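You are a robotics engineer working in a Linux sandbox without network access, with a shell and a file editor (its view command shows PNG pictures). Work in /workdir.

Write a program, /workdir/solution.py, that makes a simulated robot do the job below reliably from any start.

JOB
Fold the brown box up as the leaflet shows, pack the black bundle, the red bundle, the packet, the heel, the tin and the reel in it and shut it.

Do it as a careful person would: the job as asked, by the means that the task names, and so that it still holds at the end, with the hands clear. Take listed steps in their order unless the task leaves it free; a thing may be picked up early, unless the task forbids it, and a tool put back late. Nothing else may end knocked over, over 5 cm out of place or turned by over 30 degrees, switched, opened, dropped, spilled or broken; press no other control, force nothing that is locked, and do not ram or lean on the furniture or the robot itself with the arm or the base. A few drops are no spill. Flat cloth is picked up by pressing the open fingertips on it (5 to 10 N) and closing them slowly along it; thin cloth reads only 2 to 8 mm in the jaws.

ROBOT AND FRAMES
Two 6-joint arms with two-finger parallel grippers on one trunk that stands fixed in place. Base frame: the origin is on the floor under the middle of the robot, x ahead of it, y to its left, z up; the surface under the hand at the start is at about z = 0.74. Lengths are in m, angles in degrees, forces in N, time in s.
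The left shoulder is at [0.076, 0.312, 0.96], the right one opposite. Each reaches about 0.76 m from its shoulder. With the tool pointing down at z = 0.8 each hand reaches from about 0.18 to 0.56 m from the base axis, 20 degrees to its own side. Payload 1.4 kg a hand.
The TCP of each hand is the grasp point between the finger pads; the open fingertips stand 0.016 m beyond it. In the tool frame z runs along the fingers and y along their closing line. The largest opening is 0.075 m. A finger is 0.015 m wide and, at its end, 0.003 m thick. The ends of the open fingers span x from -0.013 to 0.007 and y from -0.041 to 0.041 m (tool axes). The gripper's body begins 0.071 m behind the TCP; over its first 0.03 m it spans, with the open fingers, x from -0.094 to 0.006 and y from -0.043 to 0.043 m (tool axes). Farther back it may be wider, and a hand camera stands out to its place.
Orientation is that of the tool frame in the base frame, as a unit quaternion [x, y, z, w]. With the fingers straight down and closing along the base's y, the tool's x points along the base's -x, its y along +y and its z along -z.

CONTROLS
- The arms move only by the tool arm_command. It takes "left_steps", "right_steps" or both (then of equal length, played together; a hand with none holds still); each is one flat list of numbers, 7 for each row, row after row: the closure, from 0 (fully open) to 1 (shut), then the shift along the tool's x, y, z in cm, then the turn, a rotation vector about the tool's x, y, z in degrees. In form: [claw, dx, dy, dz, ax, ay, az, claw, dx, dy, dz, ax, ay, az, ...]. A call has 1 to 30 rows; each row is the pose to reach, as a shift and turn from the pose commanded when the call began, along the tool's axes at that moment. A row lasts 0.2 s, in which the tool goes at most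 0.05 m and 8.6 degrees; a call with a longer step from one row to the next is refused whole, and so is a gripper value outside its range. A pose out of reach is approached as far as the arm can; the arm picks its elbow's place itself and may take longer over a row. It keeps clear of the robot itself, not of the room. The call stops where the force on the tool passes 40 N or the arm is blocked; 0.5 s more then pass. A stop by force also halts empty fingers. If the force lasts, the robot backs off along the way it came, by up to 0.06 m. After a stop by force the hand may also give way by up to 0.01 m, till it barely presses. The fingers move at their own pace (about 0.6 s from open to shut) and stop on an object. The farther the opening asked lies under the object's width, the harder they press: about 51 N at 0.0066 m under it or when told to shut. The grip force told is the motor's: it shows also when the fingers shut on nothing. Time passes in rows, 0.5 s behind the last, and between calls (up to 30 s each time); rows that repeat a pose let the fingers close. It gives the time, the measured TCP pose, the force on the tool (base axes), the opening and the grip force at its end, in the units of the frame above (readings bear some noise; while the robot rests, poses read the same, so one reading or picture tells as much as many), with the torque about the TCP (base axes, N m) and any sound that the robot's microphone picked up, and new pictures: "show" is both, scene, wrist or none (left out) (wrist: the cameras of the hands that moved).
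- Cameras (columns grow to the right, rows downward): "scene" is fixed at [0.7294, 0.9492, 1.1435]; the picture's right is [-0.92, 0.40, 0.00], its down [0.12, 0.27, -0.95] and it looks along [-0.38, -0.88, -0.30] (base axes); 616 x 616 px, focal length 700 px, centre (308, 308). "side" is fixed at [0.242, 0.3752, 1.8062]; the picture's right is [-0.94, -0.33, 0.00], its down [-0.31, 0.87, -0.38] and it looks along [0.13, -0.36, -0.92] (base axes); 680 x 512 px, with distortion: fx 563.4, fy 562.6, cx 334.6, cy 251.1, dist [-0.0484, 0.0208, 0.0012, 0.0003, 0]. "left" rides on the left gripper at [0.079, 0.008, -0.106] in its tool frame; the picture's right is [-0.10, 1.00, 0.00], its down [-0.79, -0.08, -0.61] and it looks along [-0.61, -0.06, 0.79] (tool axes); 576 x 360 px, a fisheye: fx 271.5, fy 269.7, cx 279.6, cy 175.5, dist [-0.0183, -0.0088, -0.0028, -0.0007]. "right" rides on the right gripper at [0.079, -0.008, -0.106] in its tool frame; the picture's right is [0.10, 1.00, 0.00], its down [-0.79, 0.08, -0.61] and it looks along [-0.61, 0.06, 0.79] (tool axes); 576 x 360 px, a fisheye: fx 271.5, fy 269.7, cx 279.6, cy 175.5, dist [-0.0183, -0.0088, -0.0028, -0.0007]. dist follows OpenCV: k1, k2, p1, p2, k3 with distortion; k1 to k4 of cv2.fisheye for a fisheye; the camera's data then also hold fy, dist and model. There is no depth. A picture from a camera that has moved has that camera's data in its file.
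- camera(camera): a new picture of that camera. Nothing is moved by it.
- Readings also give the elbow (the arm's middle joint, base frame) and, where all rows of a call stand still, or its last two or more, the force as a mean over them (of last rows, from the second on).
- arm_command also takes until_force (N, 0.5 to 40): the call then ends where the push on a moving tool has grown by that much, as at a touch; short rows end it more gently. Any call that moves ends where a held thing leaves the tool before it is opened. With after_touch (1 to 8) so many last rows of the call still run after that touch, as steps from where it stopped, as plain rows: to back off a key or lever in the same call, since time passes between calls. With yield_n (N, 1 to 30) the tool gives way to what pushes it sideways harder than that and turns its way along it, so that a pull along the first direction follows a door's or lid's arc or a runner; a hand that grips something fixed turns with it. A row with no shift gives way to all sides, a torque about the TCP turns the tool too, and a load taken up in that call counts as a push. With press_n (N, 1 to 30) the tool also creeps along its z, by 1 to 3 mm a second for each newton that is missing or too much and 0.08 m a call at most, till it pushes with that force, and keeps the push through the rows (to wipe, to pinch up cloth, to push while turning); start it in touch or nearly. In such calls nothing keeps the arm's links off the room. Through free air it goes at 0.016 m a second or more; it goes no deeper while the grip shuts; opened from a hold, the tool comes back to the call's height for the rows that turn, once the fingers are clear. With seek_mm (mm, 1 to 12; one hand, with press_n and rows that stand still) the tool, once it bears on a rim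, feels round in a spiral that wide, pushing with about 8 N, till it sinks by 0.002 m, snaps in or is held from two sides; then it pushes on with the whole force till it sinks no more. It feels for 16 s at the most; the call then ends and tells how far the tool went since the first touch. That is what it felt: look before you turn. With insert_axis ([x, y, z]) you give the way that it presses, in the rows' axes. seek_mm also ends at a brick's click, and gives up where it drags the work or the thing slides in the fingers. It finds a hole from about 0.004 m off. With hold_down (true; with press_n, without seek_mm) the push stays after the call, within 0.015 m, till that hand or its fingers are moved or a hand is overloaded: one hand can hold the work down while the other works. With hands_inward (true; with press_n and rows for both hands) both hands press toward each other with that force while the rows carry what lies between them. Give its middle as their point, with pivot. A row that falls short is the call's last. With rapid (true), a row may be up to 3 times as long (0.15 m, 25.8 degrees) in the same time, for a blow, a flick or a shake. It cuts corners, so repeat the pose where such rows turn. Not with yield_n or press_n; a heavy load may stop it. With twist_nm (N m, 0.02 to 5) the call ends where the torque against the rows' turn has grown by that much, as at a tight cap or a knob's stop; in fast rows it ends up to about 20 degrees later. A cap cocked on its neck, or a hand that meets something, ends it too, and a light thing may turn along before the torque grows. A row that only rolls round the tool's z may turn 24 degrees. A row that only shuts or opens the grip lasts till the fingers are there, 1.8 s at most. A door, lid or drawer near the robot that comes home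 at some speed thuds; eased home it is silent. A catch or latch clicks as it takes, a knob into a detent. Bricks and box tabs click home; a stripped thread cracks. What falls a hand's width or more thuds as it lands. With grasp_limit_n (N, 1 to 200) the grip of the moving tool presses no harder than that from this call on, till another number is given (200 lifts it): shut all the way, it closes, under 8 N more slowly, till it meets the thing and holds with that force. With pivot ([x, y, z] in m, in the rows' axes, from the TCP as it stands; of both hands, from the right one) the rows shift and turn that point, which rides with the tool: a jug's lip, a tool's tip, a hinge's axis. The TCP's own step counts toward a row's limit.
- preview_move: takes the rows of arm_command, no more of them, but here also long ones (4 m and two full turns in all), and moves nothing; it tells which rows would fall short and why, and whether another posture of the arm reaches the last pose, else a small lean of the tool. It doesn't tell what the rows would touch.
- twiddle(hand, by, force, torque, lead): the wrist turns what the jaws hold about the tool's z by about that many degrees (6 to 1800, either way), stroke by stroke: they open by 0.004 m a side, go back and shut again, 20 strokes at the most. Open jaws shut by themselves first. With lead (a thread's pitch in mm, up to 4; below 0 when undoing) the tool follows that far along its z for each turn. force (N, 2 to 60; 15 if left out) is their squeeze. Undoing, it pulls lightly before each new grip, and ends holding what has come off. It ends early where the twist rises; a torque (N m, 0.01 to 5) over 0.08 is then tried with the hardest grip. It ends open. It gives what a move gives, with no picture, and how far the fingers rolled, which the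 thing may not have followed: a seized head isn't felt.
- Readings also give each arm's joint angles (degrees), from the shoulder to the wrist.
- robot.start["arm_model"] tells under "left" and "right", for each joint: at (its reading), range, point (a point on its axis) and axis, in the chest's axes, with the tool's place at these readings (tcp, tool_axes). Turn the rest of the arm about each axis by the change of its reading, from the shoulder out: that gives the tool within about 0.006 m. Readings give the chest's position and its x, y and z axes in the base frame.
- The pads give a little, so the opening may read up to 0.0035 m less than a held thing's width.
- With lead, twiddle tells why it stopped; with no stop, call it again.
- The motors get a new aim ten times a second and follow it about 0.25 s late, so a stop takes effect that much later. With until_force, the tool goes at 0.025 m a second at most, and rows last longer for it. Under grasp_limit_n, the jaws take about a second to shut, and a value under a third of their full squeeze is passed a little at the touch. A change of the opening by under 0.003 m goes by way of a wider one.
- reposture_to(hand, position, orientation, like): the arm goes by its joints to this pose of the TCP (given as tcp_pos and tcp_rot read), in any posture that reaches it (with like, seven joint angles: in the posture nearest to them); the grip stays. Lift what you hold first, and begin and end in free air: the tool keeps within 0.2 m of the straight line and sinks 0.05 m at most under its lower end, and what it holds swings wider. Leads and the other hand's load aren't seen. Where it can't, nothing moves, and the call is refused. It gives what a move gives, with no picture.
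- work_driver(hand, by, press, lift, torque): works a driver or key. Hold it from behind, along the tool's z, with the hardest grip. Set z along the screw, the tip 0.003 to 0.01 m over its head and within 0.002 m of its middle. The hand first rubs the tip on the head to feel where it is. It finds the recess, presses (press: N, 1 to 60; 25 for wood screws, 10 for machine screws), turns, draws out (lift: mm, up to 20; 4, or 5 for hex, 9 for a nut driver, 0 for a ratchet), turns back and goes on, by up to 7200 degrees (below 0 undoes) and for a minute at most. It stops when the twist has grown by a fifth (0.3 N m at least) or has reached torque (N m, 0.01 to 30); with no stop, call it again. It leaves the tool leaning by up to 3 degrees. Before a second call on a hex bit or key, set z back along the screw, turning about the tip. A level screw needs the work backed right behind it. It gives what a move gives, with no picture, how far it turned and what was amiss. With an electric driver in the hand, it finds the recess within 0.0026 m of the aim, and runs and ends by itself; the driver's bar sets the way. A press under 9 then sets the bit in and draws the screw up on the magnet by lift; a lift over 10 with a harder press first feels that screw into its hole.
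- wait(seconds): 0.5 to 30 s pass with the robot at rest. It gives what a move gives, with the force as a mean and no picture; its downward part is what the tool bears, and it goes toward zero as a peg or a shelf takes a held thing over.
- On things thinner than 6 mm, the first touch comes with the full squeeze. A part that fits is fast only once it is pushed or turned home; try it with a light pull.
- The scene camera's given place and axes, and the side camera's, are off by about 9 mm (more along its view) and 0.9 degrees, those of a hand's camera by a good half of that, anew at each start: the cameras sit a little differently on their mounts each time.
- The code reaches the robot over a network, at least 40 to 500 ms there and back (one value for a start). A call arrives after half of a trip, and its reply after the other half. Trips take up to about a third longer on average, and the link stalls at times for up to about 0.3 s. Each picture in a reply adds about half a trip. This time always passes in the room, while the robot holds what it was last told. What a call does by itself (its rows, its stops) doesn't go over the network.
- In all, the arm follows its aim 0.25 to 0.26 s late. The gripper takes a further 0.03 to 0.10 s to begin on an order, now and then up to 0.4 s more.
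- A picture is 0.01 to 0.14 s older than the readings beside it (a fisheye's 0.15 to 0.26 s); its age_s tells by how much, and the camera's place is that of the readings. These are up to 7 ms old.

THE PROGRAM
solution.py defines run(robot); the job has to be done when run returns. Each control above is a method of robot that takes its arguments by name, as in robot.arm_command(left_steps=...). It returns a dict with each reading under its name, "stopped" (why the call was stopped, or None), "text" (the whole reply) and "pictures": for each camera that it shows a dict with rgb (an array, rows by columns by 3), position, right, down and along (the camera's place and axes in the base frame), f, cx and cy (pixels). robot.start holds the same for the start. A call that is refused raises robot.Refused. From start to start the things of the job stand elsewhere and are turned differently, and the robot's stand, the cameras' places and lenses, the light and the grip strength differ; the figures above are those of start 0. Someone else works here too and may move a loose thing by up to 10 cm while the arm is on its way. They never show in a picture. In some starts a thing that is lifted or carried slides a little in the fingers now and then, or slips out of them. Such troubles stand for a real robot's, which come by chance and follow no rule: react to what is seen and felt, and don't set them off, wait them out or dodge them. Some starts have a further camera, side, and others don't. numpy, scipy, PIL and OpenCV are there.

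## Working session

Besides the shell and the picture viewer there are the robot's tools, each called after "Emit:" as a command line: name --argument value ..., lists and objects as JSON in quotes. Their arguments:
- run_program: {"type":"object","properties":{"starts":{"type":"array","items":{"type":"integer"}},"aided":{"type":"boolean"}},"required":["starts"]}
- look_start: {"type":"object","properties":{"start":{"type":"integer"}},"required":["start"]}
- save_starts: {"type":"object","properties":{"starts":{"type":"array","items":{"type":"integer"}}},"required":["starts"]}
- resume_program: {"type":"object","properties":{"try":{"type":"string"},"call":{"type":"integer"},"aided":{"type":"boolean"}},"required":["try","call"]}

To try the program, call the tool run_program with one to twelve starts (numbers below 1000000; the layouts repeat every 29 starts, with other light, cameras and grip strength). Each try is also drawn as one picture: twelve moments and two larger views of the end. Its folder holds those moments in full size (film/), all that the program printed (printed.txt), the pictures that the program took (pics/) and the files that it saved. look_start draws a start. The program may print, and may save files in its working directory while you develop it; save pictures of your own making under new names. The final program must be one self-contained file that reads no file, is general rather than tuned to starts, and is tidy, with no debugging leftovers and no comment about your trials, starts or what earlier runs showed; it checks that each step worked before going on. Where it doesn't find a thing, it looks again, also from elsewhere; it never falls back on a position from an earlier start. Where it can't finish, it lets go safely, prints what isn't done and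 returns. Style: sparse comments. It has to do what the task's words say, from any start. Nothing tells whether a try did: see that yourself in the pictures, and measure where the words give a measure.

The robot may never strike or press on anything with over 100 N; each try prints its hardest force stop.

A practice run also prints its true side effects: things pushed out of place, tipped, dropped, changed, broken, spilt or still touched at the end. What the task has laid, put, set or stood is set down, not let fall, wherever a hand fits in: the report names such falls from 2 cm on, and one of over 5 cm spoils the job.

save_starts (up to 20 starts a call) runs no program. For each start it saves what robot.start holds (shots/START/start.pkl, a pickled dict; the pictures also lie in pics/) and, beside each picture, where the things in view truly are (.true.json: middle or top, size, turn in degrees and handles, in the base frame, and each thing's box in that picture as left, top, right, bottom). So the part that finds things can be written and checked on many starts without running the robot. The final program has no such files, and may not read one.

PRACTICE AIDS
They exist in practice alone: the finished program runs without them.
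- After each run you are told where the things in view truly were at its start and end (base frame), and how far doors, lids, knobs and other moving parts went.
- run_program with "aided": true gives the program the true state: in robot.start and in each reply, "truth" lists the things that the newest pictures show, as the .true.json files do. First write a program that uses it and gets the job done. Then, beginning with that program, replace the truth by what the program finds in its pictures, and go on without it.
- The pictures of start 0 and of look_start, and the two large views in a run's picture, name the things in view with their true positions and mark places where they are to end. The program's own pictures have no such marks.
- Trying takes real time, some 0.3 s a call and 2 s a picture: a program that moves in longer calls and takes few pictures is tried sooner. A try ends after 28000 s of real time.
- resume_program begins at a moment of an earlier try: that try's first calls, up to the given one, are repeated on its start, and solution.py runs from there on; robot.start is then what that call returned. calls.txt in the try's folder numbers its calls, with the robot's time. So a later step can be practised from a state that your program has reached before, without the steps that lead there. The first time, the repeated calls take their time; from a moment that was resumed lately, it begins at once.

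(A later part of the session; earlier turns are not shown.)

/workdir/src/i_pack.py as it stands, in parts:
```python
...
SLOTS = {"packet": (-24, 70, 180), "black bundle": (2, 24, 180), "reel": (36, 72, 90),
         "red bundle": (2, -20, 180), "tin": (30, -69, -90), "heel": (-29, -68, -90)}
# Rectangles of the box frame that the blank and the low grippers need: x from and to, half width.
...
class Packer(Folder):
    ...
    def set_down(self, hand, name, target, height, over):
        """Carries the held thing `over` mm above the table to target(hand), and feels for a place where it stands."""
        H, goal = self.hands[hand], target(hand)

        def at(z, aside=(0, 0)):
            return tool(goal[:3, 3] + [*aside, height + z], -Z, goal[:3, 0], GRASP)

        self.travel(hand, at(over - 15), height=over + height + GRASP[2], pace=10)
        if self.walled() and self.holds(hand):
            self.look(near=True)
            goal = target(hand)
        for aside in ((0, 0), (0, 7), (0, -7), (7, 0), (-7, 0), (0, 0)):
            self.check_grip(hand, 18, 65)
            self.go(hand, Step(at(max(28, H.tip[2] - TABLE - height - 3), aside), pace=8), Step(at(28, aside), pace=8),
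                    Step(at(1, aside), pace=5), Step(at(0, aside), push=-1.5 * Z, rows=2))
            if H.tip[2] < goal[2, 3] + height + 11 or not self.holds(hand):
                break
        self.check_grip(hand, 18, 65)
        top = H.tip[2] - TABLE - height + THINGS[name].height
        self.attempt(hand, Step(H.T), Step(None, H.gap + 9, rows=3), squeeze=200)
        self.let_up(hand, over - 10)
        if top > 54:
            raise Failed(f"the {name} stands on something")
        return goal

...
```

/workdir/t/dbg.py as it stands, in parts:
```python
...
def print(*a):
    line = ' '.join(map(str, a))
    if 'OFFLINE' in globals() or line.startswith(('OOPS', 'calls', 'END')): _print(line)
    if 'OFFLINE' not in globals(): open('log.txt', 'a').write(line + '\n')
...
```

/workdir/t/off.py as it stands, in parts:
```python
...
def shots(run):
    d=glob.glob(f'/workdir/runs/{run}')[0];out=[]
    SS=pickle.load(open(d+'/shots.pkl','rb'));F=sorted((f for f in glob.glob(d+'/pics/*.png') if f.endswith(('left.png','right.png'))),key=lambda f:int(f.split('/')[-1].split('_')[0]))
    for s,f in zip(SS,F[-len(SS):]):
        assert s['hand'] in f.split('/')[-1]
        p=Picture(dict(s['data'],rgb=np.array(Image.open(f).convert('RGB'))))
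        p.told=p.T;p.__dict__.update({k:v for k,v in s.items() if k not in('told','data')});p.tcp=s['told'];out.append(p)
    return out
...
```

View /tmp/a.png

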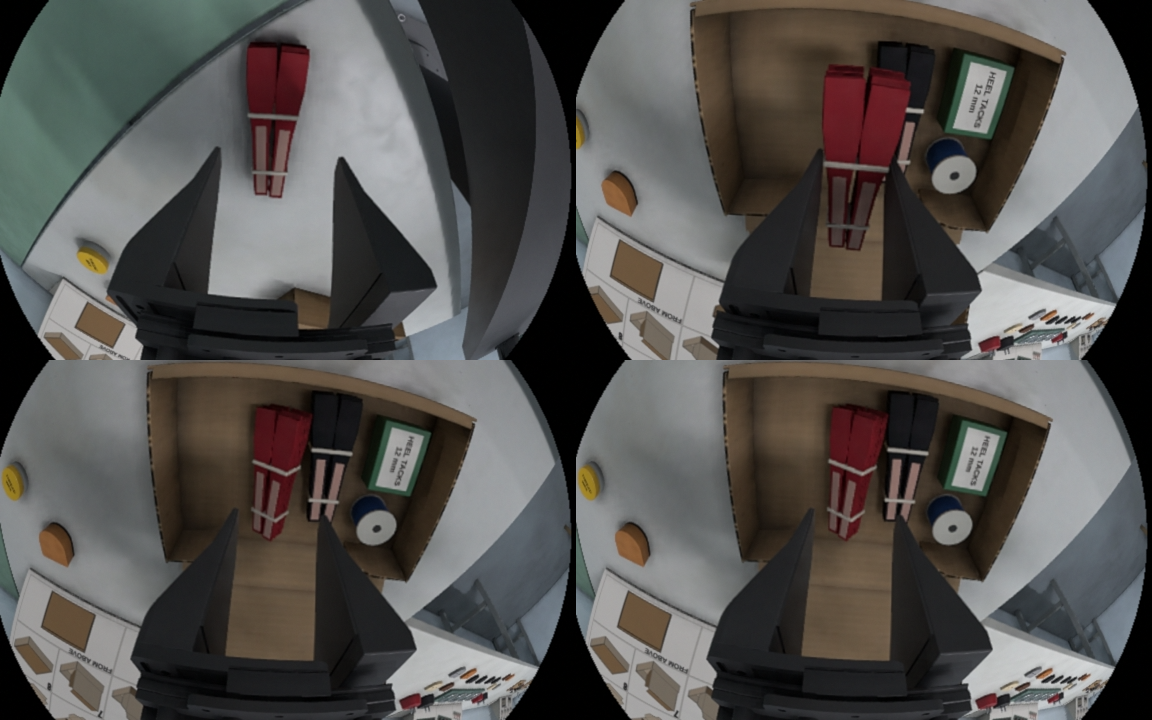

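```bash
cd /workdir && cat > /tmp/y.py <<'E'
import pickle,glob,numpy as np
for d in sorted(glob.glob('/workdir/runs/089_start19')+glob.glob('/workdir/runs/090_*')):
    S=pickle.load(open(d+'/shots.pkl','rb'));last={}
    for s in S:
        t=s['truth']
        if 'brown box' in t:
            b=t['brown box'];a=np.radians(b['yaw']+90)
            for n in('black bundle','red bundle'):
                if n in t and t[n]['centre'][2]<0.77:
                    v=(np.array(t[n]['centre'])-b['centre'])[:2]*1000
                    last[n]=(round(v@[np.cos(a),np.sin(a)]),round(v@[-np.sin(a),np.cos(a)]),round((t[n]['yaw']-b['yaw']-90+180)%360-180));sz=t[n].get('size')
    print(d[-12:],last)
print(sz)
E
python3 /tmp/y.py
```

```text
/089_start19 {'black bundle': (-12, 17, 93), 'red bundle': (3, -19, 93)}
/090_start10 {'black bundle': (1, 21, 91), 'red bundle': (4, -22, -91)}
/090_start12 {'black bundle': (-132, 262, 127), 'red bundle': (2, -17, 91)}
/090_start15 {'black bundle': (5, 23, -88), 'red bundle': (2, -21, -92)}
/090_start16 {'black bundle': (-2, 21, 94), 'red bundle': (2, -22, -87)}
/090_start17 {'black bundle': (3, 15, 96), 'red bundle': (-241, -215, -37)}
/090_start18 {'black bundle': (6, 21, -88), 'red bundle': (6, -25, -90)}
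/090_start24 {'black bundle': (-1, 24, -86), 'red bundle': (6, -23, 91)}
/090_start26 {'black bundle': (5, 26, 92), 'red bundle': (4, -19, 91)}
/090_start27 {'black bundle': (3, 22, 93), 'red bundle': (1, -25, -90)}
/090_start28 {'black bundle': (1, 20, -89), 'red bundle': (4, -25, -89)}
s/090_start3 {'black bundle': (-26, 275, 88), 'red bundle': (101, -230, -101)}
s/090_start5 {'black bundle': (30, 266, 90), 'red bundle': (148, -264, -93)}
[0.036, 0.107, 0.02]
```

```bash
cd /workdir && sed -i 's/"red bundle": (2, -20, 180), "tin": (30, -69, -90)/"red bundle": (2, -21, 180), "tin": (30, -72, -90)/; s/if H.tip\[2\] < goal\[2, 3\] + height + 11 or/if H.tip[2] < goal[2, 3] + height + 9 or/' src/i_pack.py && grep -n '"tin": (30\|height + 9' src/i_pack.py && ./mk.sh t/x4.py t/x5.py && timeout 500 python3 t/d3.py "[(355,-30)]" 2>&1 | tail -5
```

```text
7:         "red bundle": (2, -21, 180), "tin": (30, -72, -90), "heel": (-29, -68, -90)}
219:            if H.tip[2] < goal[2, 3] + height + 9 or not self.holds(hand):
FAILED close the lid does not stay shut
355 -30 {'r:shift_box<flap_in': (5, 5)}
```

Emit:
run_program --starts '[3,5,41,44,46,69,29,31,33,43,49,52]' --aided true

```text
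start 3: the program ran to its end; ended at 916 s after 475 calls; force stops 3, the hardest at 40 N; side effects: none; picture: runs/091_start3/film.png
truly, at the start (base frame, m): brown box middle [0.411, 0.011, 0.741], turned -93.0 degrees; black bundle middle [0.309, 0.258, 0.75], turned 128.0 degrees; brown box inside top [0.413, 0.011, 0.743], turned -93.0 degrees; red bundle middle [0.468, -0.204, 0.75], turned -97.0 degrees; packet middle [0.59, 0.291, 0.751], turned 161.0 degrees; heel middle [0.656, -0.191, 0.751], turned 92.0 degrees; tin middle [0.458, -0.277, 0.75], turned 123.0 degrees; reel middle [0.407, 0.279, 0.755], turned 87.0 degrees; yellow duster middle [0.373, -0.577, 0.74]; pink sock middle [0.64, -0.682, 0.743]; brown box left front ear middle [0.313, 0.147, 0.741], turned to -0.0 degrees (shut 90.0, open 0.0); brown box right side middle [0.404, -0.12, 0.741], turned to 0.0 degrees (shut 90.0, open 0.0); brown box right front ear middle [0.299, -0.114, 0.741], turned to -0.0 degrees (shut 90.0, open 0.0)
truly, at the end (base frame, m): brown box middle [0.375, 0.036, 0.741], turned -88.0 degrees; black bundle middle [0.309, 0.258, 0.75], turned 128.0 degrees; brown box inside top [0.377, 0.036, 0.743], turned -88.0 degrees; red bundle middle [0.468, -0.204, 0.75], turned -97.0 degrees; packet middle [0.59, 0.291, 0.751], turned 161.0 degrees; heel middle [0.656, -0.191, 0.751], turned 92.0 degrees; tin middle [0.458, -0.277, 0.75], turned 123.0 degrees; reel middle [0.482, 0.276, 0.755], turned 106.0 degrees; brown box left side middle [0.372, 0.143, 0.766], turned to 88.7 degrees (shut 90.0, open 0.0); brown box left front ear middle [0.297, 0.112, 0.767], turned to 89.6 degrees (shut 90.0, open 0.0); brown box right side middle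 [0.378, -0.07, 0.766], turned to 91.5 degrees (shut 90.0, open 0.0); brown box left back ear middle [0.446, 0.118, 0.767], turned to 96.5 degrees (shut 90.0, open 0.0); brown box right front ear middle [0.302, -0.043, 0.765], turned to 89.6 degrees (shut 90.0, open 0.0); brown box wall top middle [0.299, 0.034, 0.791], turned to 78.3 degrees (shut 90.0, open 0.0); brown box inner wall middle [0.303, 0.034, 0.768], turned to 100.7 degrees (shut 90.0, open 0.0); brown box right back ear middle [0.449, -0.041, 0.765], turned to 99.3 degrees (shut 90.0, open 0.0)
truly, parts that move: brown box left front ear turns from 90 (shut) to 0 (open) degrees: -0 at the start, -43.5 to 150.5 on the way, 89.6 at the end; brown box right side turns from 90 (shut) to 0 (open) degrees: 0 at the start, 0 to 141.6 on the way, 91.5 at the end; brown box right front ear turns from 90 (shut) to 0 (open) degrees: -0 at the start, -14.6 to 150.8 on the way, 89.6 at the end; brown box left side turns from 90 (shut) to 0 (open) degrees: 0 at the start, 0 to 150.3 on the way, 88.7 at the end; brown box wall top turns from 90 (shut) to 0 (open) degrees: -0 at the start, -0 to 98.3 on the way, 78.3 at the end; brown box front wall turns from 90 (shut) to 0 (open) degrees: -0 at the start, -0.2 to 90.7 on the way, 89.6 at the end; brown box inner wall turns from 90 (shut) to 0 (open) degrees: -0 at the start, -1.1 to 114.4 on the way, 100.7 at the end; brown box right back ear turns from 90 (shut) to 0 (open) degrees: 0 at the start, -14.5 to 172 on the way, 99.3 at the end
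OOPS Failed('the front wall is not locked') ['stages:2275', 'fold:2067', 'ensure:2013']
calls 475 pics 153 real 1042 cpu 111 start 06:51:00

start 5: the program ran to its end; ended at 1379 s after 676 calls; force stops 1, the hardest at 40 N; side effects: none; picture: runs/091_start5/film.png
truly, at the start (base frame, m): brown box middle [0.436, 0.003, 0.741], turned -88.0 degrees; black bundle middle [0.379, 0.231, 0.75], turned 108.0 degrees; brown box inside top [0.437, 0.003, 0.743], turned -88.0 degrees; red bundle middle [0.507, -0.283, 0.75], turned -92.0 degrees; packet middle [0.653, 0.272, 0.751], turned 150.0 degrees; heel middle [0.398, -0.201, 0.751], turned 15.0 degrees; tin middle [0.621, -0.209, 0.75], turned 122.0 degrees; reel middle [0.538, 0.238, 0.755], turned -24.0 degrees; yellow duster middle [0.373, -0.626, 0.74]; grey heel lift middle [0.642, 0.68, 0.744], turned -94.0 degrees; brown box right front ear middle [0.335, -0.131, 0.741], turned to -0.0 degrees (shut 90.0, open 0.0); orange heel lift middle [0.641, 0.765, 0.744], turned -83.0 degrees
truly, at the end (base frame, m): brown box middle [0.385, -0.011, 0.741], turned -66.0 degrees; black bundle middle [0.381, 0.013, 0.753], turned 115.0 degrees; brown box inside top [0.387, -0.01, 0.743], turned -66.0 degrees; red bundle middle [0.398, -0.029, 0.753], turned -66.0 degrees; packet middle [0.336, 0.043, 0.754], turned -156.0 degrees; heel middle [0.385, -0.093, 0.754], turned 21.0 degrees; tin middle [0.439, -0.061, 0.753], turned -146.0 degrees; reel middle [0.387, 0.061, 0.758], turned -74.0 degrees; brown box right front ear middle [0.348, -0.112, 0.766], turned to 89.6 degrees (shut 90.0, open 0.0); brown box left side middle [0.342, 0.086, 0.766], turned to 89.7 degrees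 (shut 90.0, open 0.0); brown box left lid wing middle [0.348, 0.084, 0.768], turned to 91.6 degrees (shut 90.0, open 0.0); brown box wall top middle [0.316, -0.042, 0.791], turned to 78.2 degrees (shut 90.0, open 0.0); brown box right side middle [0.429, -0.108, 0.766], turned to 89.7 degrees (shut 90.0, open 0.0); brown box right lid wing middle [0.432, -0.103, 0.768], turned to 87.9 degrees (shut 90.0, open 0.0); brown box left back ear middle [0.422, 0.092, 0.766], turned to 89.4 degrees (shut 90.0, open 0.0); brown box front wall middle [0.313, -0.043, 0.766], turned to 89.5 degrees (shut 90.0, open 0.0)
truly, parts that move: brown box right front ear turns from 90 (shut) to 0 (open) degrees: -0 at the start, -27.2 to 148.2 on the way, 89.6 at the end; brown box left front ear turns from 90 (shut) to 0 (open) degrees: -0 at the start, -50.3 to 153.1 on the way, 89.6 at the end; brown box left side turns from 90 (shut) to 0 (open) degrees: 0 at the start, 0 to 152.2 on the way, 89.7 at the end; brown box right side turns from 90 (shut) to 0 (open) degrees: 0 at the start, 0 to 145.9 on the way, 89.7 at the end; brown box wall top turns from 90 (shut) to 0 (open) degrees: -0 at the start, -0 to 97.8 on the way, 78.2 at the end; brown box inner wall turns from 90 (shut) to 0 (open) degrees: -0 at the start, -0 to 110.1 on the way, 100.8 at the end; brown box front wall turns from 90 (shut) to 0 (open) degrees: -0 at the start, -0 to 90.6 on the way, 89.5 at the end; brown box left back ear turns from 90 (shut) to 0 (open) degrees: 0 at the start, -50.3 to 165.6 on the way, 89.4 at the end
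END ok back=nan lid=nan flap=nan
calls 676 pics 224 real 1489 cpu 148 start 06:50:26

start 41: the program ran to its end; ended at 1457 s after 707 calls; force stops 2, the hardest at 40 N; side effects: none; picture: runs/091_start41/film.png
truly, at the start (base frame, m): brown box middle [0.421, -0.015, 0.741], turned -104.0 degrees; black bundle middle [0.346, 0.269, 0.75], turned 101.0 degrees; brown box inside top [0.423, -0.015, 0.743], turned -104.0 degrees; red bundle middle [0.406, -0.342, 0.75], turned 6.0 degrees; packet middle [0.383, 0.193, 0.751], turned -18.0 degrees; heel middle [0.567, -0.279, 0.751], turned 172.0 degrees; tin middle [0.67, -0.285, 0.75], turned -42.0 degrees; reel middle [0.65, 0.134, 0.755], turned 91.0 degrees; brown box left front ear middle [0.351, 0.138, 0.741], turned to -0.0 degrees (shut 90.0, open 0.0); yellow duster middle [0.373, -0.627, 0.74]; brown box inner wall middle [0.267, 0.024, 0.741], turned to -0.0 degrees (shut 90.0, open 0.0); brown box wall top middle [0.293, 0.017, 0.741], turned to -0.0 degrees (shut 90.0, open 0.0); brown box front wall middle [0.32, 0.01, 0.741], turned to -0.0 degrees (shut 90.0, open 0.0); brown box left side middle [0.453, 0.113, 0.741], turned to 0.0 degrees (shut 90.0, open 0.0); brown box left back ear middle [0.553, 0.088, 0.741], turned to 0.0 degrees (shut 90.0, open 0.0); brown box right front ear middle [0.288, -0.117, 0.741], turned to -0.0 degrees (shut 90.0, open 0.0)
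truly, at the end (base frame, m): brown box middle [0.403, -0.011, 0.741], turned -62.0 degrees; black bundle middle [0.388, -0.004, 0.753], turned 121.0 degrees; brown box inside top [0.404, -0.01, 0.743], turned -62.0 degrees; red bundle middle [0.411, -0.035, 0.759], turned 19.0 degrees; packet middle [0.349, 0.038, 0.754], turned 27.0 degrees; heel middle [0.403, -0.079, 0.754], turned -155.0 degrees; tin middle [0.462, -0.059, 0.753], turned 57.0 degrees; reel middle [0.401, 0.064, 0.758], turned 50.0 degrees; brown box left lid wing middle [0.359, 0.081, 0.777], turned to 90.5 degrees (shut 90.0, open 0.0); brown box right front ear middle [0.372, -0.115, 0.767], turned to 89.6 degrees (shut 90.0, open 0.0); brown box left side middle [0.353, 0.084, 0.766], turned to 89.0 degrees (shut 90.0, open 0.0); brown box left back ear middle [0.433, 0.095, 0.766], turned to 89.6 degrees (shut 90.0, open 0.0); brown box wall top middle [0.335, -0.046, 0.791], turned to 83.3 degrees (shut 90.0, open 0.0); brown box right lid wing middle [0.453, -0.1, 0.777], turned to 87.6 degrees (shut 90.0, open 0.0); brown box right side middle [0.452, -0.105, 0.766], turned to 88.9 degrees (shut 90.0, open 0.0); brown box lid flap middle [0.343, -0.042, 0.78], turned to 89.6 degrees (shut 90.0, open 0.0)
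truly, parts that move: brown box left front ear turns from 90 (shut) to 0 (open) degrees: -0 at the start, -34.9 to 147.8 on the way, 89.6 at the end; brown box inner wall turns from 90 (shut) to 0 (open) degrees: -0 at the start, -0 to 109.8 on the way, 95.8 at the end; brown box wall top turns from 90 (shut) to 0 (open) degrees: -0 at the start, -0 to 97.9 on the way, 83.3 at the end; brown box front wall turns from 90 (shut) to 0 (open) degrees: -0 at the start, -0 to 90.6 on the way, 89.4 at the end; brown box left side turns from 90 (shut) to 0 (open) degrees: 0 at the start, 0 to 148.3 on the way, 89 at the end; brown box left back ear turns from 90 (shut) to 0 (open) degrees: 0 at the start, -34.9 to 168.1 on the way, 89.6 at the end; brown box right front ear turns from 90 (shut) to 0 (open) degrees: -0 at the start, -10.6 to 150 on the way, 89.6 at the end; brown box right side turns from 90 (shut) to 0 (open) degrees: 0 at the start, 0 to 139.7 on the way, 88.9 at the end
END ok back=nan lid=nan flap=90
calls 707 pics 239 real 1562 cpu 158 start 06:50:26

start 44: the program ran to its end; ended at 1316 s after 648 calls; force stops 2, the hardest at 40 N; side effects: none; picture: runs/091_start44/film.png
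truly, at the start (base frame, m): brown box middle [0.429, 0.04, 0.741], turned -71.0 degrees; black bundle middle [0.402, 0.248, 0.75], turned -75.0 degrees; brown box inside top [0.431, 0.041, 0.743], turned -71.0 degrees; red bundle middle [0.337, -0.251, 0.75], turned -146.0 degrees; packet middle [0.665, 0.266, 0.751], turned 84.0 degrees; heel middle [0.657, -0.288, 0.751], turned -134.0 degrees; tin middle [0.532, -0.221, 0.75], turned -89.0 degrees; reel middle [0.27, 0.283, 0.755], turned 126.0 degrees; brown box left front ear middle [0.287, 0.129, 0.741], turned to -0.0 degrees (shut 90.0, open 0.0); yellow duster middle [0.373, -0.577, 0.74]; brown box left side middle [0.386, 0.164, 0.741], turned to 0.0 degrees (shut 90.0, open 0.0); brown box front wall middle [0.332, 0.006, 0.741], turned to -0.0 degrees (shut 90.0, open 0.0); brown box wall top middle [0.305, -0.003, 0.741], turned to -0.0 degrees (shut 90.0, open 0.0); brown box inner wall middle [0.279, -0.012, 0.741], turned to -0.0 degrees (shut 90.0, open 0.0); brown box left back ear middle [0.483, 0.198, 0.741], turned to 0.0 degrees (shut 90.0, open 0.0); brown box back wall middle [0.527, 0.075, 0.741], turned to -0.0 degrees (shut 90.0, open 0.0)
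truly, at the end (base frame, m): brown box middle [0.407, 0.015, 0.741], turned -57.0 degrees; brown box inside top [0.408, 0.015, 0.743], turned -57.0 degrees; red bundle middle [0.414, -0.001, 0.753], turned -60.0 degrees; packet middle [0.346, 0.061, 0.754], turned 34.0 degrees; heel middle [0.42, -0.06, 0.754], turned 31.0 degrees; tin middle [0.475, -0.022, 0.753], turned 4.0 degrees; reel middle [0.4, 0.091, 0.758], turned 111.0 degrees; brown box right front ear middle [0.385, -0.092, 0.766], turned to 89.6 degrees (shut 90.0, open 0.0); brown box left lid wing middle [0.355, 0.102, 0.768], turned to 90.6 degrees (shut 90.0, open 0.0); brown box left side middle [0.348, 0.104, 0.766], turned to 89.7 degrees (shut 90.0, open 0.0); brown box wall top middle [0.343, -0.027, 0.791], turned to 79.1 degrees (shut 90.0, open 0.0); brown box left back ear middle [0.427, 0.122, 0.766], turned to 89.4 degrees (shut 90.0, open 0.0); brown box right side middle [0.465, -0.075, 0.766], turned to 89.7 degrees (shut 90.0, open 0.0); brown box right lid wing middle [0.466, -0.068, 0.768], turned to 89.6 degrees (shut 90.0, open 0.0); brown box front wall middle [0.34, -0.029, 0.766], turned to 89.5 degrees (shut 90.0, open 0.0); brown box inner wall middle [0.346, -0.025, 0.768], turned to 99.9 degrees (shut 90.0, open 0.0)
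truly, parts that move: brown box left front ear turns from 90 (shut) to 0 (open) degrees: -0 at the start, -27.9 to 148.5 on the way, 89.6 at the end; brown box left side turns from 90 (shut) to 0 (open) degrees: 0 at the start, 0 to 146.4 on the way, 89.7 at the end; brown box front wall turns from 90 (shut) to 0 (open) degrees: -0 at the start, -0 to 90.7 on the way, 89.5 at the end; brown box wall top turns from 90 (shut) to 0 (open) degrees: -0 at the start, -0 to 98.4 on the way, 79.1 at the end; brown box inner wall turns from 90 (shut) to 0 (open) degrees: -0 at the start, -0 to 109.9 on the way, 99.9 at the end; brown box left back ear turns from 90 (shut) to 0 (open) degrees: 0 at the start, -27.9 to 169.3 on the way, 89.4 at the end; brown box back wall turns from 90 (shut) to 0 (open) degrees: -0 at the start, -0.8 to 90.5 on the way, 87.4 at the end; brown box right front ear turns from 90 (shut) to 0 (open) degrees: -0 at the start, -6.9 to 148.5 on the way, 89.6 at the end
END ok back=nan lid=nan flap=nan
calls 648 pics 216 real 1443 cpu 139 start 06:51:28

start 46: the program ran to its end; ended at 1457 s after 629 calls; force stops 0; side effects: none; picture: runs/091_start46/film.png
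truly, at the start (base frame, m): brown box middle [0.411, 0.011, 0.741], turned -87.0 degrees; black bundle middle [0.266, 0.263, 0.75], turned 41.0 degrees; brown box inside top [0.413, 0.011, 0.743], turned -87.0 degrees; red bundle middle [0.258, -0.293, 0.75], turned -11.0 degrees; packet middle [0.618, 0.263, 0.751], turned 145.0 degrees; heel middle [0.469, -0.181, 0.751], turned 151.0 degrees; tin middle [0.417, -0.29, 0.75], turned -37.0 degrees; reel middle [0.459, 0.259, 0.755], turned -71.0 degrees; brown box right front ear middle [0.313, -0.125, 0.741], turned to -0.0 degrees (shut 90.0, open 0.0); brown box right side middle [0.418, -0.12, 0.741], turned to 0.0 degrees (shut 90.0, open 0.0); brown box front wall middle [0.307, 0.006, 0.741], turned to -0.0 degrees (shut 90.0, open 0.0); brown box wall top middle [0.279, 0.004, 0.741], turned to -0.0 degrees (shut 90.0, open 0.0); brown box inner wall middle [0.252, 0.003, 0.741], turned to -0.0 degrees (shut 90.0, open 0.0); brown box right back ear middle [0.521, -0.114, 0.741], turned to 0.0 degrees (shut 90.0, open 0.0); brown box back wall middle [0.515, 0.017, 0.741], turned to -0.0 degrees (shut 90.0, open 0.0); brown box left front ear middle [0.299, 0.136, 0.741], turned to -0.0 degrees (shut 90.0, open 0.0)
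truly, at the end (base frame, m): brown box middle [0.397, 0.01, 0.741], turned -62.0 degrees; black bundle middle [0.387, 0.032, 0.753], turned 119.0 degrees; brown box inside top [0.398, 0.01, 0.743], turned -62.0 degrees; red bundle middle [0.409, -0.006, 0.753], turned -63.0 degrees; packet middle [0.343, 0.062, 0.754], turned -153.0 degrees; heel middle [0.402, -0.065, 0.754], turned -154.0 degrees; tin middle [0.458, -0.032, 0.753], turned 56.0 degrees; reel middle [0.398, 0.079, 0.758], turned -115.0 degrees; brown box left side middle [0.347, 0.104, 0.766], turned to 89.7 degrees (shut 90.0, open 0.0); brown box left lid wing middle [0.354, 0.102, 0.768], turned to 91.6 degrees (shut 90.0, open 0.0); brown box left back ear middle [0.428, 0.115, 0.766], turned to 89.4 degrees (shut 90.0, open 0.0); brown box wall top middle [0.329, -0.025, 0.791], turned to 80.2 degrees (shut 90.0, open 0.0); brown box right side middle [0.446, -0.085, 0.766], turned to 89.7 degrees (shut 90.0, open 0.0); brown box right lid wing middle [0.448, -0.079, 0.768], turned to 89.2 degrees (shut 90.0, open 0.0); brown box left front ear middle [0.294, 0.043, 0.766], turned to 89.6 degrees (shut 90.0, open 0.0); brown box front wall middle [0.326, -0.027, 0.766], turned to 89.5 degrees (shut 90.0, open 0.0)
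truly, parts that move: brown box right front ear turns from 90 (shut) to 0 (open) degrees: -0 at the start, -16.4 to 147.1 on the way, 89.6 at the end; brown box right side turns from 90 (shut) to 0 (open) degrees: 0 at the start, 0 to 142 on the way, 89.7 at the end; brown box front wall turns from 90 (shut) to 0 (open) degrees: -0 at the start, -0 to 90.6 on the way, 89.5 at the end; brown box wall top turns from 90 (shut) to 0 (open) degrees: -0 at the start, -0 to 98.1 on the way, 80.2 at the end; brown box inner wall turns from 90 (shut) to 0 (open) degrees: -0 at the start, -0 to 109.7 on the way, 98.8 at the end; brown box right back ear turns from 90 (shut) to 0 (open) degrees: 0 at the start, -16.3 to 168.6 on the way, 94 at the end; brown box back wall turns from 90 (shut) to 0 (open) degrees: -0 at the start, -1.2 to 90.6 on the way, 87.6 at the end; brown box left front ear turns from 90 (shut) to 0 (open) degrees: -0 at the start, -33.5 to 149.1 on the way, 89.6 at the end
END ok back=nan lid=nan flap=nan
calls 629 pics 215 real 1476 cpu 134 start 06:51:28

start 69: the program ran to its end; ended at 1326 s after 633 calls; force stops 2, the hardest at 40 N; side effects: none; picture: runs/091_start69/film.png
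truly, at the start (base frame, m): brown box middle [0.445, -0.01, 0.741], turned -90.0 degrees; black bundle middle [0.456, 0.185, 0.75], turned -95.0 degrees; brown box inside top [0.446, -0.01, 0.743], turned -90.0 degrees; red bundle middle [0.347, -0.236, 0.75], turned -147.0 degrees; packet middle [0.728, 0.161, 0.751], turned -18.0 degrees; heel middle [0.566, -0.228, 0.751], turned -13.0 degrees; tin middle [0.74, -0.228, 0.75], turned 52.0 degrees; reel middle [0.549, 0.257, 0.755], turned -16.0 degrees; yellow duster middle [0.423, -0.626, 0.74]; brown box left front ear middle [0.34, 0.122, 0.741], turned to -0.0 degrees (shut 90.0, open 0.0); brown box right front ear middle [0.339, -0.14, 0.741], turned to -0.0 degrees (shut 90.0, open 0.0); brown box left side middle [0.445, 0.122, 0.741], turned to 0.0 degrees (shut 90.0, open 0.0); brown box right side middle [0.444, -0.141, 0.741], turned to 0.0 degrees (shut 90.0, open 0.0)
truly, at the end (base frame, m): brown box middle [0.391, -0.014, 0.741], turned -68.0 degrees; black bundle middle [0.387, 0.013, 0.753], turned -65.0 degrees; brown box inside top [0.393, -0.013, 0.743], turned -68.0 degrees; red bundle middle [0.4, -0.031, 0.753], turned -66.0 degrees; packet middle [0.342, 0.04, 0.754], turned 22.0 degrees; heel middle [0.389, -0.09, 0.754], turned 23.0 degrees; tin middle [0.681, -0.229, 0.75], turned 59.0 degrees; reel middle [0.392, 0.058, 0.758], turned -60.0 degrees; brown box left lid wing middle [0.505, 0.144, 0.828], turned to 89.8 degrees (shut 90.0, open 0.0); brown box right front ear middle [0.351, -0.114, 0.766], turned to 89.6 degrees (shut 90.0, open 0.0); brown box left side middle [0.35, 0.085, 0.766], turned to 88.8 degrees (shut 90.0, open 0.0); brown box right side middle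 [0.432, -0.113, 0.766], turned to 89.2 degrees (shut 90.0, open 0.0); brown box wall top middle [0.321, -0.043, 0.791], turned to 80.0 degrees (shut 90.0, open 0.0); brown box left back ear middle [0.427, 0.087, 0.767], turned to 98.5 degrees (shut 90.0, open 0.0); brown box front wall middle [0.318, -0.044, 0.766], turned to 89.5 degrees (shut 90.0, open 0.0); brown box inner wall middle [0.324, -0.041, 0.768], turned to 99.1 degrees (shut 90.0, open 0.0)
truly, parts that move: brown box left front ear turns from 90 (shut) to 0 (open) degrees: -0 at the start, -70.3 to 153.8 on the way, 89.6 at the end; brown box right front ear turns from 90 (shut) to 0 (open) degrees: -0 at the start, -12.1 to 146.6 on the way, 89.6 at the end; brown box left side turns from 90 (shut) to 0 (open) degrees: 0 at the start, 0 to 158.3 on the way, 88.8 at the end; brown box right side turns from 90 (shut) to 0 (open) degrees: 0 at the start, 0 to 140.4 on the way, 89.2 at the end; brown box wall top turns from 90 (shut) to 0 (open) degrees: -0 at the start, -0.4 to 98 on the way, 80 at the end; brown box inner wall turns from 90 (shut) to 0 (open) degrees: -0 at the start, -0.2 to 109.6 on the way, 99.1 at the end; brown box front wall turns from 90 (shut) to 0 (open) degrees: -0 at the start, -1 to 90.6 on the way, 89.5 at the end; brown box right back ear turns from 90 (shut) to 0 (open) degrees: 0 at the start, -12.1 to 166.5 on the way, 93.2 at the end
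OOPS Failed('the right arm cannot reach [438.  -5. 905.]') ['travel:1104', '_go3:2301', 'go:1077', 'move:459', 'plan:449', 'rows:396']
calls 633 pics 220 real 1413 cpu 132 start 06:51:01

start 29: the program ran to its end; ended at 1391 s after 668 calls; force stops 2, the hardest at 40 N; side effects: none; picture: runs/091_start29/film.png
truly, at the start (base frame, m): brown box middle [0.304, 0.002, 0.741], turned -93.0 degrees; black bundle middle [0.366, 0.256, 0.75], turned 17.0 degrees; brown box inside top [0.306, 0.001, 0.743], turned -93.0 degrees; red bundle middle [0.257, -0.262, 0.75], turned -96.0 degrees; packet middle [0.507, 0.242, 0.751], turned 58.0 degrees; heel middle [0.569, -0.206, 0.751], turned -49.0 degrees; tin middle [0.361, -0.247, 0.75], turned -85.0 degrees; reel middle [0.651, 0.274, 0.755], turned 37.0 degrees; brown box right side middle [0.298, -0.13, 0.741], turned to 0.0 degrees (shut 90.0, open 0.0); brown box right back ear middle [0.401, -0.134, 0.741], turned to 0.0 degrees (shut 90.0, open 0.0); brown box right front ear middle [0.193, -0.124, 0.741], turned to -0.0 degrees (shut 90.0, open 0.0); brown box back wall middle [0.408, -0.003, 0.741], turned to -0.0 degrees (shut 90.0, open 0.0); brown box front wall middle [0.201, 0.006, 0.741], turned to -0.0 degrees (shut 90.0, open 0.0); brown box wall top middle [0.173, 0.008, 0.741], turned to -0.0 degrees (shut 90.0, open 0.0); brown box right lid wing middle [0.504, -0.129, 0.741], turned to 0.0 degrees (shut 90.0, open 0.0); brown box inner wall middle [0.145, 0.009, 0.741], turned to -0.0 degrees (shut 90.0, open 0.0)
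truly, at the end (base frame, m): brown box middle [0.392, 0.001, 0.741], turned -67.0 degrees; black bundle middle [0.39, 0.026, 0.753], turned 113.0 degrees; brown box inside top [0.393, 0.001, 0.743], turned -67.0 degrees; red bundle middle [0.404, -0.017, 0.753], turned -67.0 degrees; packet middle [0.345, 0.056, 0.754], turned 23.0 degrees; heel middle [0.395, -0.079, 0.754], turned 22.0 degrees; tin middle [0.454, -0.053, 0.753], turned 13.0 degrees; reel middle [0.4, 0.074, 0.758], turned -8.0 degrees; brown box right front ear middle [0.353, -0.1, 0.766], turned to 89.6 degrees (shut 90.0, open 0.0); brown box left side middle [0.35, 0.099, 0.766], turned to 89.7 degrees (shut 90.0, open 0.0); brown box left lid wing middle [0.356, 0.096, 0.768], turned to 91.3 degrees (shut 90.0, open 0.0); brown box right side middle [0.434, -0.098, 0.766], turned to 89.7 degrees (shut 90.0, open 0.0); brown box left back ear middle [0.431, 0.103, 0.766], turned to 89.4 degrees (shut 90.0, open 0.0); brown box right lid wing middle [0.436, -0.091, 0.768], turned to 90.4 degrees (shut 90.0, open 0.0); brown box wall top middle [0.322, -0.029, 0.791], turned to 81.7 degrees (shut 90.0, open 0.0); brown box left front ear middle [0.292, 0.042, 0.766], turned to 89.6 degrees (shut 90.0, open 0.0)
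truly, parts that move: brown box right side turns from 90 (shut) to 0 (open) degrees: 0 at the start, 0 to 142.3 on the way, 89.7 at the end; brown box right back ear turns from 90 (shut) to 0 (open) degrees: 0 at the start, -17.3 to 172 on the way, 91.2 at the end; brown box right front ear turns from 90 (shut) to 0 (open) degrees: -0 at the start, -17.4 to 148.7 on the way, 89.6 at the end; brown box back wall turns from 90 (shut) to 0 (open) degrees: -0 at the start, -0.1 to 90.5 on the way, 87.8 at the end; brown box front wall turns from 90 (shut) to 0 (open) degrees: -0 at the start, -0 to 90.6 on the way, 89.5 at the end; brown box wall top turns from 90 (shut) to 0 (open) degrees: -0 at the start, -0 to 98.6 on the way, 81.7 at the end; brown box right lid wing turns from 90 (shut) to 0 (open) degrees: 0 at the start, 0 to 159.3 on the way, 90.4 at the end; brown box inner wall turns from 90 (shut) to 0 (open) degrees: -0 at the start, -0 to 110.5 on the way, 97.4 at the end
END ok back=nan lid=nan flap=nan
calls 668 pics 218 real 1526 cpu 144 start 06:50:53

start 31: the program ran to its end; ended at 1477 s after 700 calls; force stops 1, the hardest at 40 N; side effects: none; picture: runs/091_start31/film.png
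truly, at the start (base frame, m): brown box middle [0.409, 0.034, 0.741], turned -59.0 degrees; black bundle middle [0.325, 0.266, 0.75], turned -65.0 degrees; brown box inside top [0.41, 0.035, 0.743], turned -59.0 degrees; red bundle middle [0.308, -0.223, 0.75], turned -178.0 degrees; packet middle [0.697, 0.255, 0.751], turned -81.0 degrees; heel middle [0.626, -0.196, 0.751], turned 1.0 degrees; tin middle [0.503, -0.239, 0.75], turned -160.0 degrees; reel middle [0.445, 0.284, 0.755], turned 174.0 degrees; brown box left side middle [0.342, 0.147, 0.741], turned to 0.0 degrees (shut 90.0, open 0.0); brown box wall top middle [0.296, -0.033, 0.741], turned to -0.0 degrees (shut 90.0, open 0.0); brown box inner wall middle [0.272, -0.047, 0.741], turned to -0.0 degrees (shut 90.0, open 0.0); brown box front wall middle [0.32, -0.018, 0.741], turned to -0.0 degrees (shut 90.0, open 0.0); brown box left front ear middle [0.252, 0.094, 0.741], turned to -0.0 degrees (shut 90.0, open 0.0); brown box right front ear middle [0.385, -0.132, 0.741], turned to -0.0 degrees (shut 90.0, open 0.0); brown box left back ear middle [0.431, 0.2, 0.741], turned to 0.0 degrees (shut 90.0, open 0.0); brown box right side middle [0.476, -0.079, 0.741], turned to 0.0 degrees (shut 90.0, open 0.0)
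truly, at the end (base frame, m): brown box middle [0.398, -0.008, 0.741], turned -67.0 degrees; black bundle middle [0.391, 0.014, 0.753], turned -63.0 degrees; brown box inside top [0.4, -0.008, 0.743], turned -67.0 degrees; red bundle middle [0.408, -0.026, 0.753], turned 113.0 degrees; packet middle [0.346, 0.047, 0.754], turned 23.0 degrees; heel middle [0.393, -0.092, 0.767], turned 23.0 degrees; tin middle [0.451, -0.062, 0.753], turned -68.0 degrees; reel middle [0.402, 0.067, 0.758], turned 76.0 degrees; brown box left lid wing middle [0.362, 0.087, 0.774], turned to 89.6 degrees (shut 90.0, open 0.0); brown box left side middle [0.357, 0.09, 0.766], turned to 89.1 degrees (shut 90.0, open 0.0); brown box right lid wing middle [0.441, -0.102, 0.774], turned to 87.7 degrees (shut 90.0, open 0.0); brown box right side middle [0.439, -0.107, 0.766], turned to 89.1 degrees (shut 90.0, open 0.0); brown box left back ear middle [0.438, 0.094, 0.766], turned to 89.4 degrees (shut 90.0, open 0.0); brown box wall top middle [0.328, -0.037, 0.791], turned to 78.4 degrees (shut 90.0, open 0.0); brown box lid flap middle [0.336, -0.034, 0.775], turned to 88.4 degrees (shut 90.0, open 0.0); brown box left front ear middle [0.298, 0.034, 0.766], turned to 89.6 degrees (shut 90.0, open 0.0)
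truly, parts that move: brown box left side turns from 90 (shut) to 0 (open) degrees: 0 at the start, 0 to 147.7 on the way, 89.1 at the end; brown box wall top turns from 90 (shut) to 0 (open) degrees: -0 at the start, -0 to 97.8 on the way, 78.4 at the end; brown box inner wall turns from 90 (shut) to 0 (open) degrees: -0 at the start, -0 to 110.2 on the way, 100.6 at the end; brown box front wall turns from 90 (shut) to 0 (open) degrees: -0 at the start, -0.4 to 90.6 on the way, 89.5 at the end; brown box left front ear turns from 90 (shut) to 0 (open) degrees: -0 at the start, -32.3 to 153.9 on the way, 89.6 at the end; brown box right front ear turns from 90 (shut) to 0 (open) degrees: -0 at the start, -10.5 to 145.7 on the way, 89.6 at the end; brown box left back ear turns from 90 (shut) to 0 (open) degrees: 0 at the start, -32.3 to 168.5 on the way, 89.4 at the end; brown box right side turns from 90 (shut) to 0 (open) degrees: 0 at the start, 0 to 139.6 on the way, 89.1 at the end
END ok back=nan lid=nan flap=88
calls 700 pics 230 real 1572 cpu 150 start 06:50:21

start 33: the program ran to its end; ended at 1419 s after 631 calls; force stops 1, the hardest at 40 N; side effects: none; picture: runs/091_start33/film.png
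truly, at the start (base frame, m): brown box middle [0.391, 0.046, 0.741], turned -108.0 degrees; black bundle middle [0.586, 0.332, 0.75], turned 157.0 degrees; brown box inside top [0.393, 0.046, 0.743], turned -108.0 degrees; red bundle middle [0.274, -0.235, 0.75], turned 85.0 degrees; packet middle [0.477, 0.256, 0.751], turned -82.0 degrees; heel middle [0.649, -0.241, 0.751], turned -158.0 degrees; tin middle [0.277, -0.15, 0.75], turned 81.0 degrees; reel middle [0.566, 0.236, 0.755], turned -17.0 degrees; brown box right side middle [0.35, -0.079, 0.741], turned to 0.0 degrees (shut 90.0, open 0.0); brown box right front ear middle [0.251, -0.046, 0.741], turned to -0.0 degrees (shut 90.0, open 0.0); brown box right back ear middle [0.449, -0.11, 0.741], turned to 0.0 degrees (shut 90.0, open 0.0); brown box front wall middle [0.292, 0.078, 0.741], turned to -0.0 degrees (shut 90.0, open 0.0); brown box wall top middle [0.266, 0.087, 0.741], turned to -0.0 degrees (shut 90.0, open 0.0); brown box back wall middle [0.49, 0.014, 0.741], turned to -0.0 degrees (shut 90.0, open 0.0); brown box inner wall middle [0.24, 0.095, 0.741], turned to -0.0 degrees (shut 90.0, open 0.0); brown box right lid wing middle [0.549, -0.132, 0.741], turned to 0.0 degrees (shut 90.0, open 0.0)
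truly, at the end (base frame, m): brown box middle [0.406, -0.007, 0.741], turned -68.0 degrees; black bundle middle [0.399, 0.017, 0.753], turned 111.0 degrees; brown box inside top [0.407, -0.006, 0.743], turned -68.0 degrees; red bundle middle [0.42, -0.023, 0.753], turned 112.0 degrees; packet middle [0.353, 0.049, 0.754], turned 24.0 degrees; heel middle [0.403, -0.08, 0.754], turned 20.0 degrees; tin middle [0.466, -0.055, 0.753], turned 172.0 degrees; reel middle [0.409, 0.073, 0.758], turned -62.0 degrees; brown box left side middle [0.366, 0.092, 0.766], turned to 89.7 degrees (shut 90.0, open 0.0); brown box left lid wing middle [0.372, 0.089, 0.768], turned to 90.6 degrees (shut 90.0, open 0.0); brown box right front ear middle [0.364, -0.107, 0.766], turned to 89.6 degrees (shut 90.0, open 0.0); brown box left back ear middle [0.447, 0.095, 0.766], turned to 89.4 degrees (shut 90.0, open 0.0); brown box right side middle [0.445, -0.106, 0.766], turned to 89.7 degrees (shut 90.0, open 0.0); brown box right lid wing middle [0.448, -0.1, 0.768], turned to 90.9 degrees (shut 90.0, open 0.0); brown box wall top middle [0.335, -0.035, 0.791], turned to 78.7 degrees (shut 90.0, open 0.0); brown box left front ear middle [0.306, 0.037, 0.766], turned to 89.6 degrees (shut 90.0, open 0.0)
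truly, parts that move: brown box right side turns from 90 (shut) to 0 (open) degrees: 0 at the start, 0 to 141.1 on the way, 89.7 at the end; brown box right front ear turns from 90 (shut) to 0 (open) degrees: -0 at the start, -13.6 to 148.8 on the way, 89.6 at the end; brown box right back ear turns from 90 (shut) to 0 (open) degrees: 0 at the start, -13.6 to 169.1 on the way, 91 at the end; brown box front wall turns from 90 (shut) to 0 (open) degrees: -0 at the start, -0 to 90.6 on the way, 89.5 at the end; brown box wall top turns from 90 (shut) to 0 (open) degrees: -0 at the start, -0 to 97.9 on the way, 78.7 at the end; brown box back wall turns from 90 (shut) to 0 (open) degrees: -0 at the start, -0.7 to 90.6 on the way, 87.4 at the end; brown box inner wall turns from 90 (shut) to 0 (open) degrees: -0 at the start, -0 to 111.8 on the way, 100.3 at the end; brown box right lid wing turns from 90 (shut) to 0 (open) degrees: 0 at the start, 0 to 159.5 on the way, 90.9 at the end
END ok back=nan lid=nan flap=nan
calls 631 pics 212 real 1490 cpu 144 start 06:50:57

start 43: the program ran to its end; ended at 1416 s after 663 calls; force stops 1, the hardest at 40 N; side effects: none; picture: runs/091_start43/film.png
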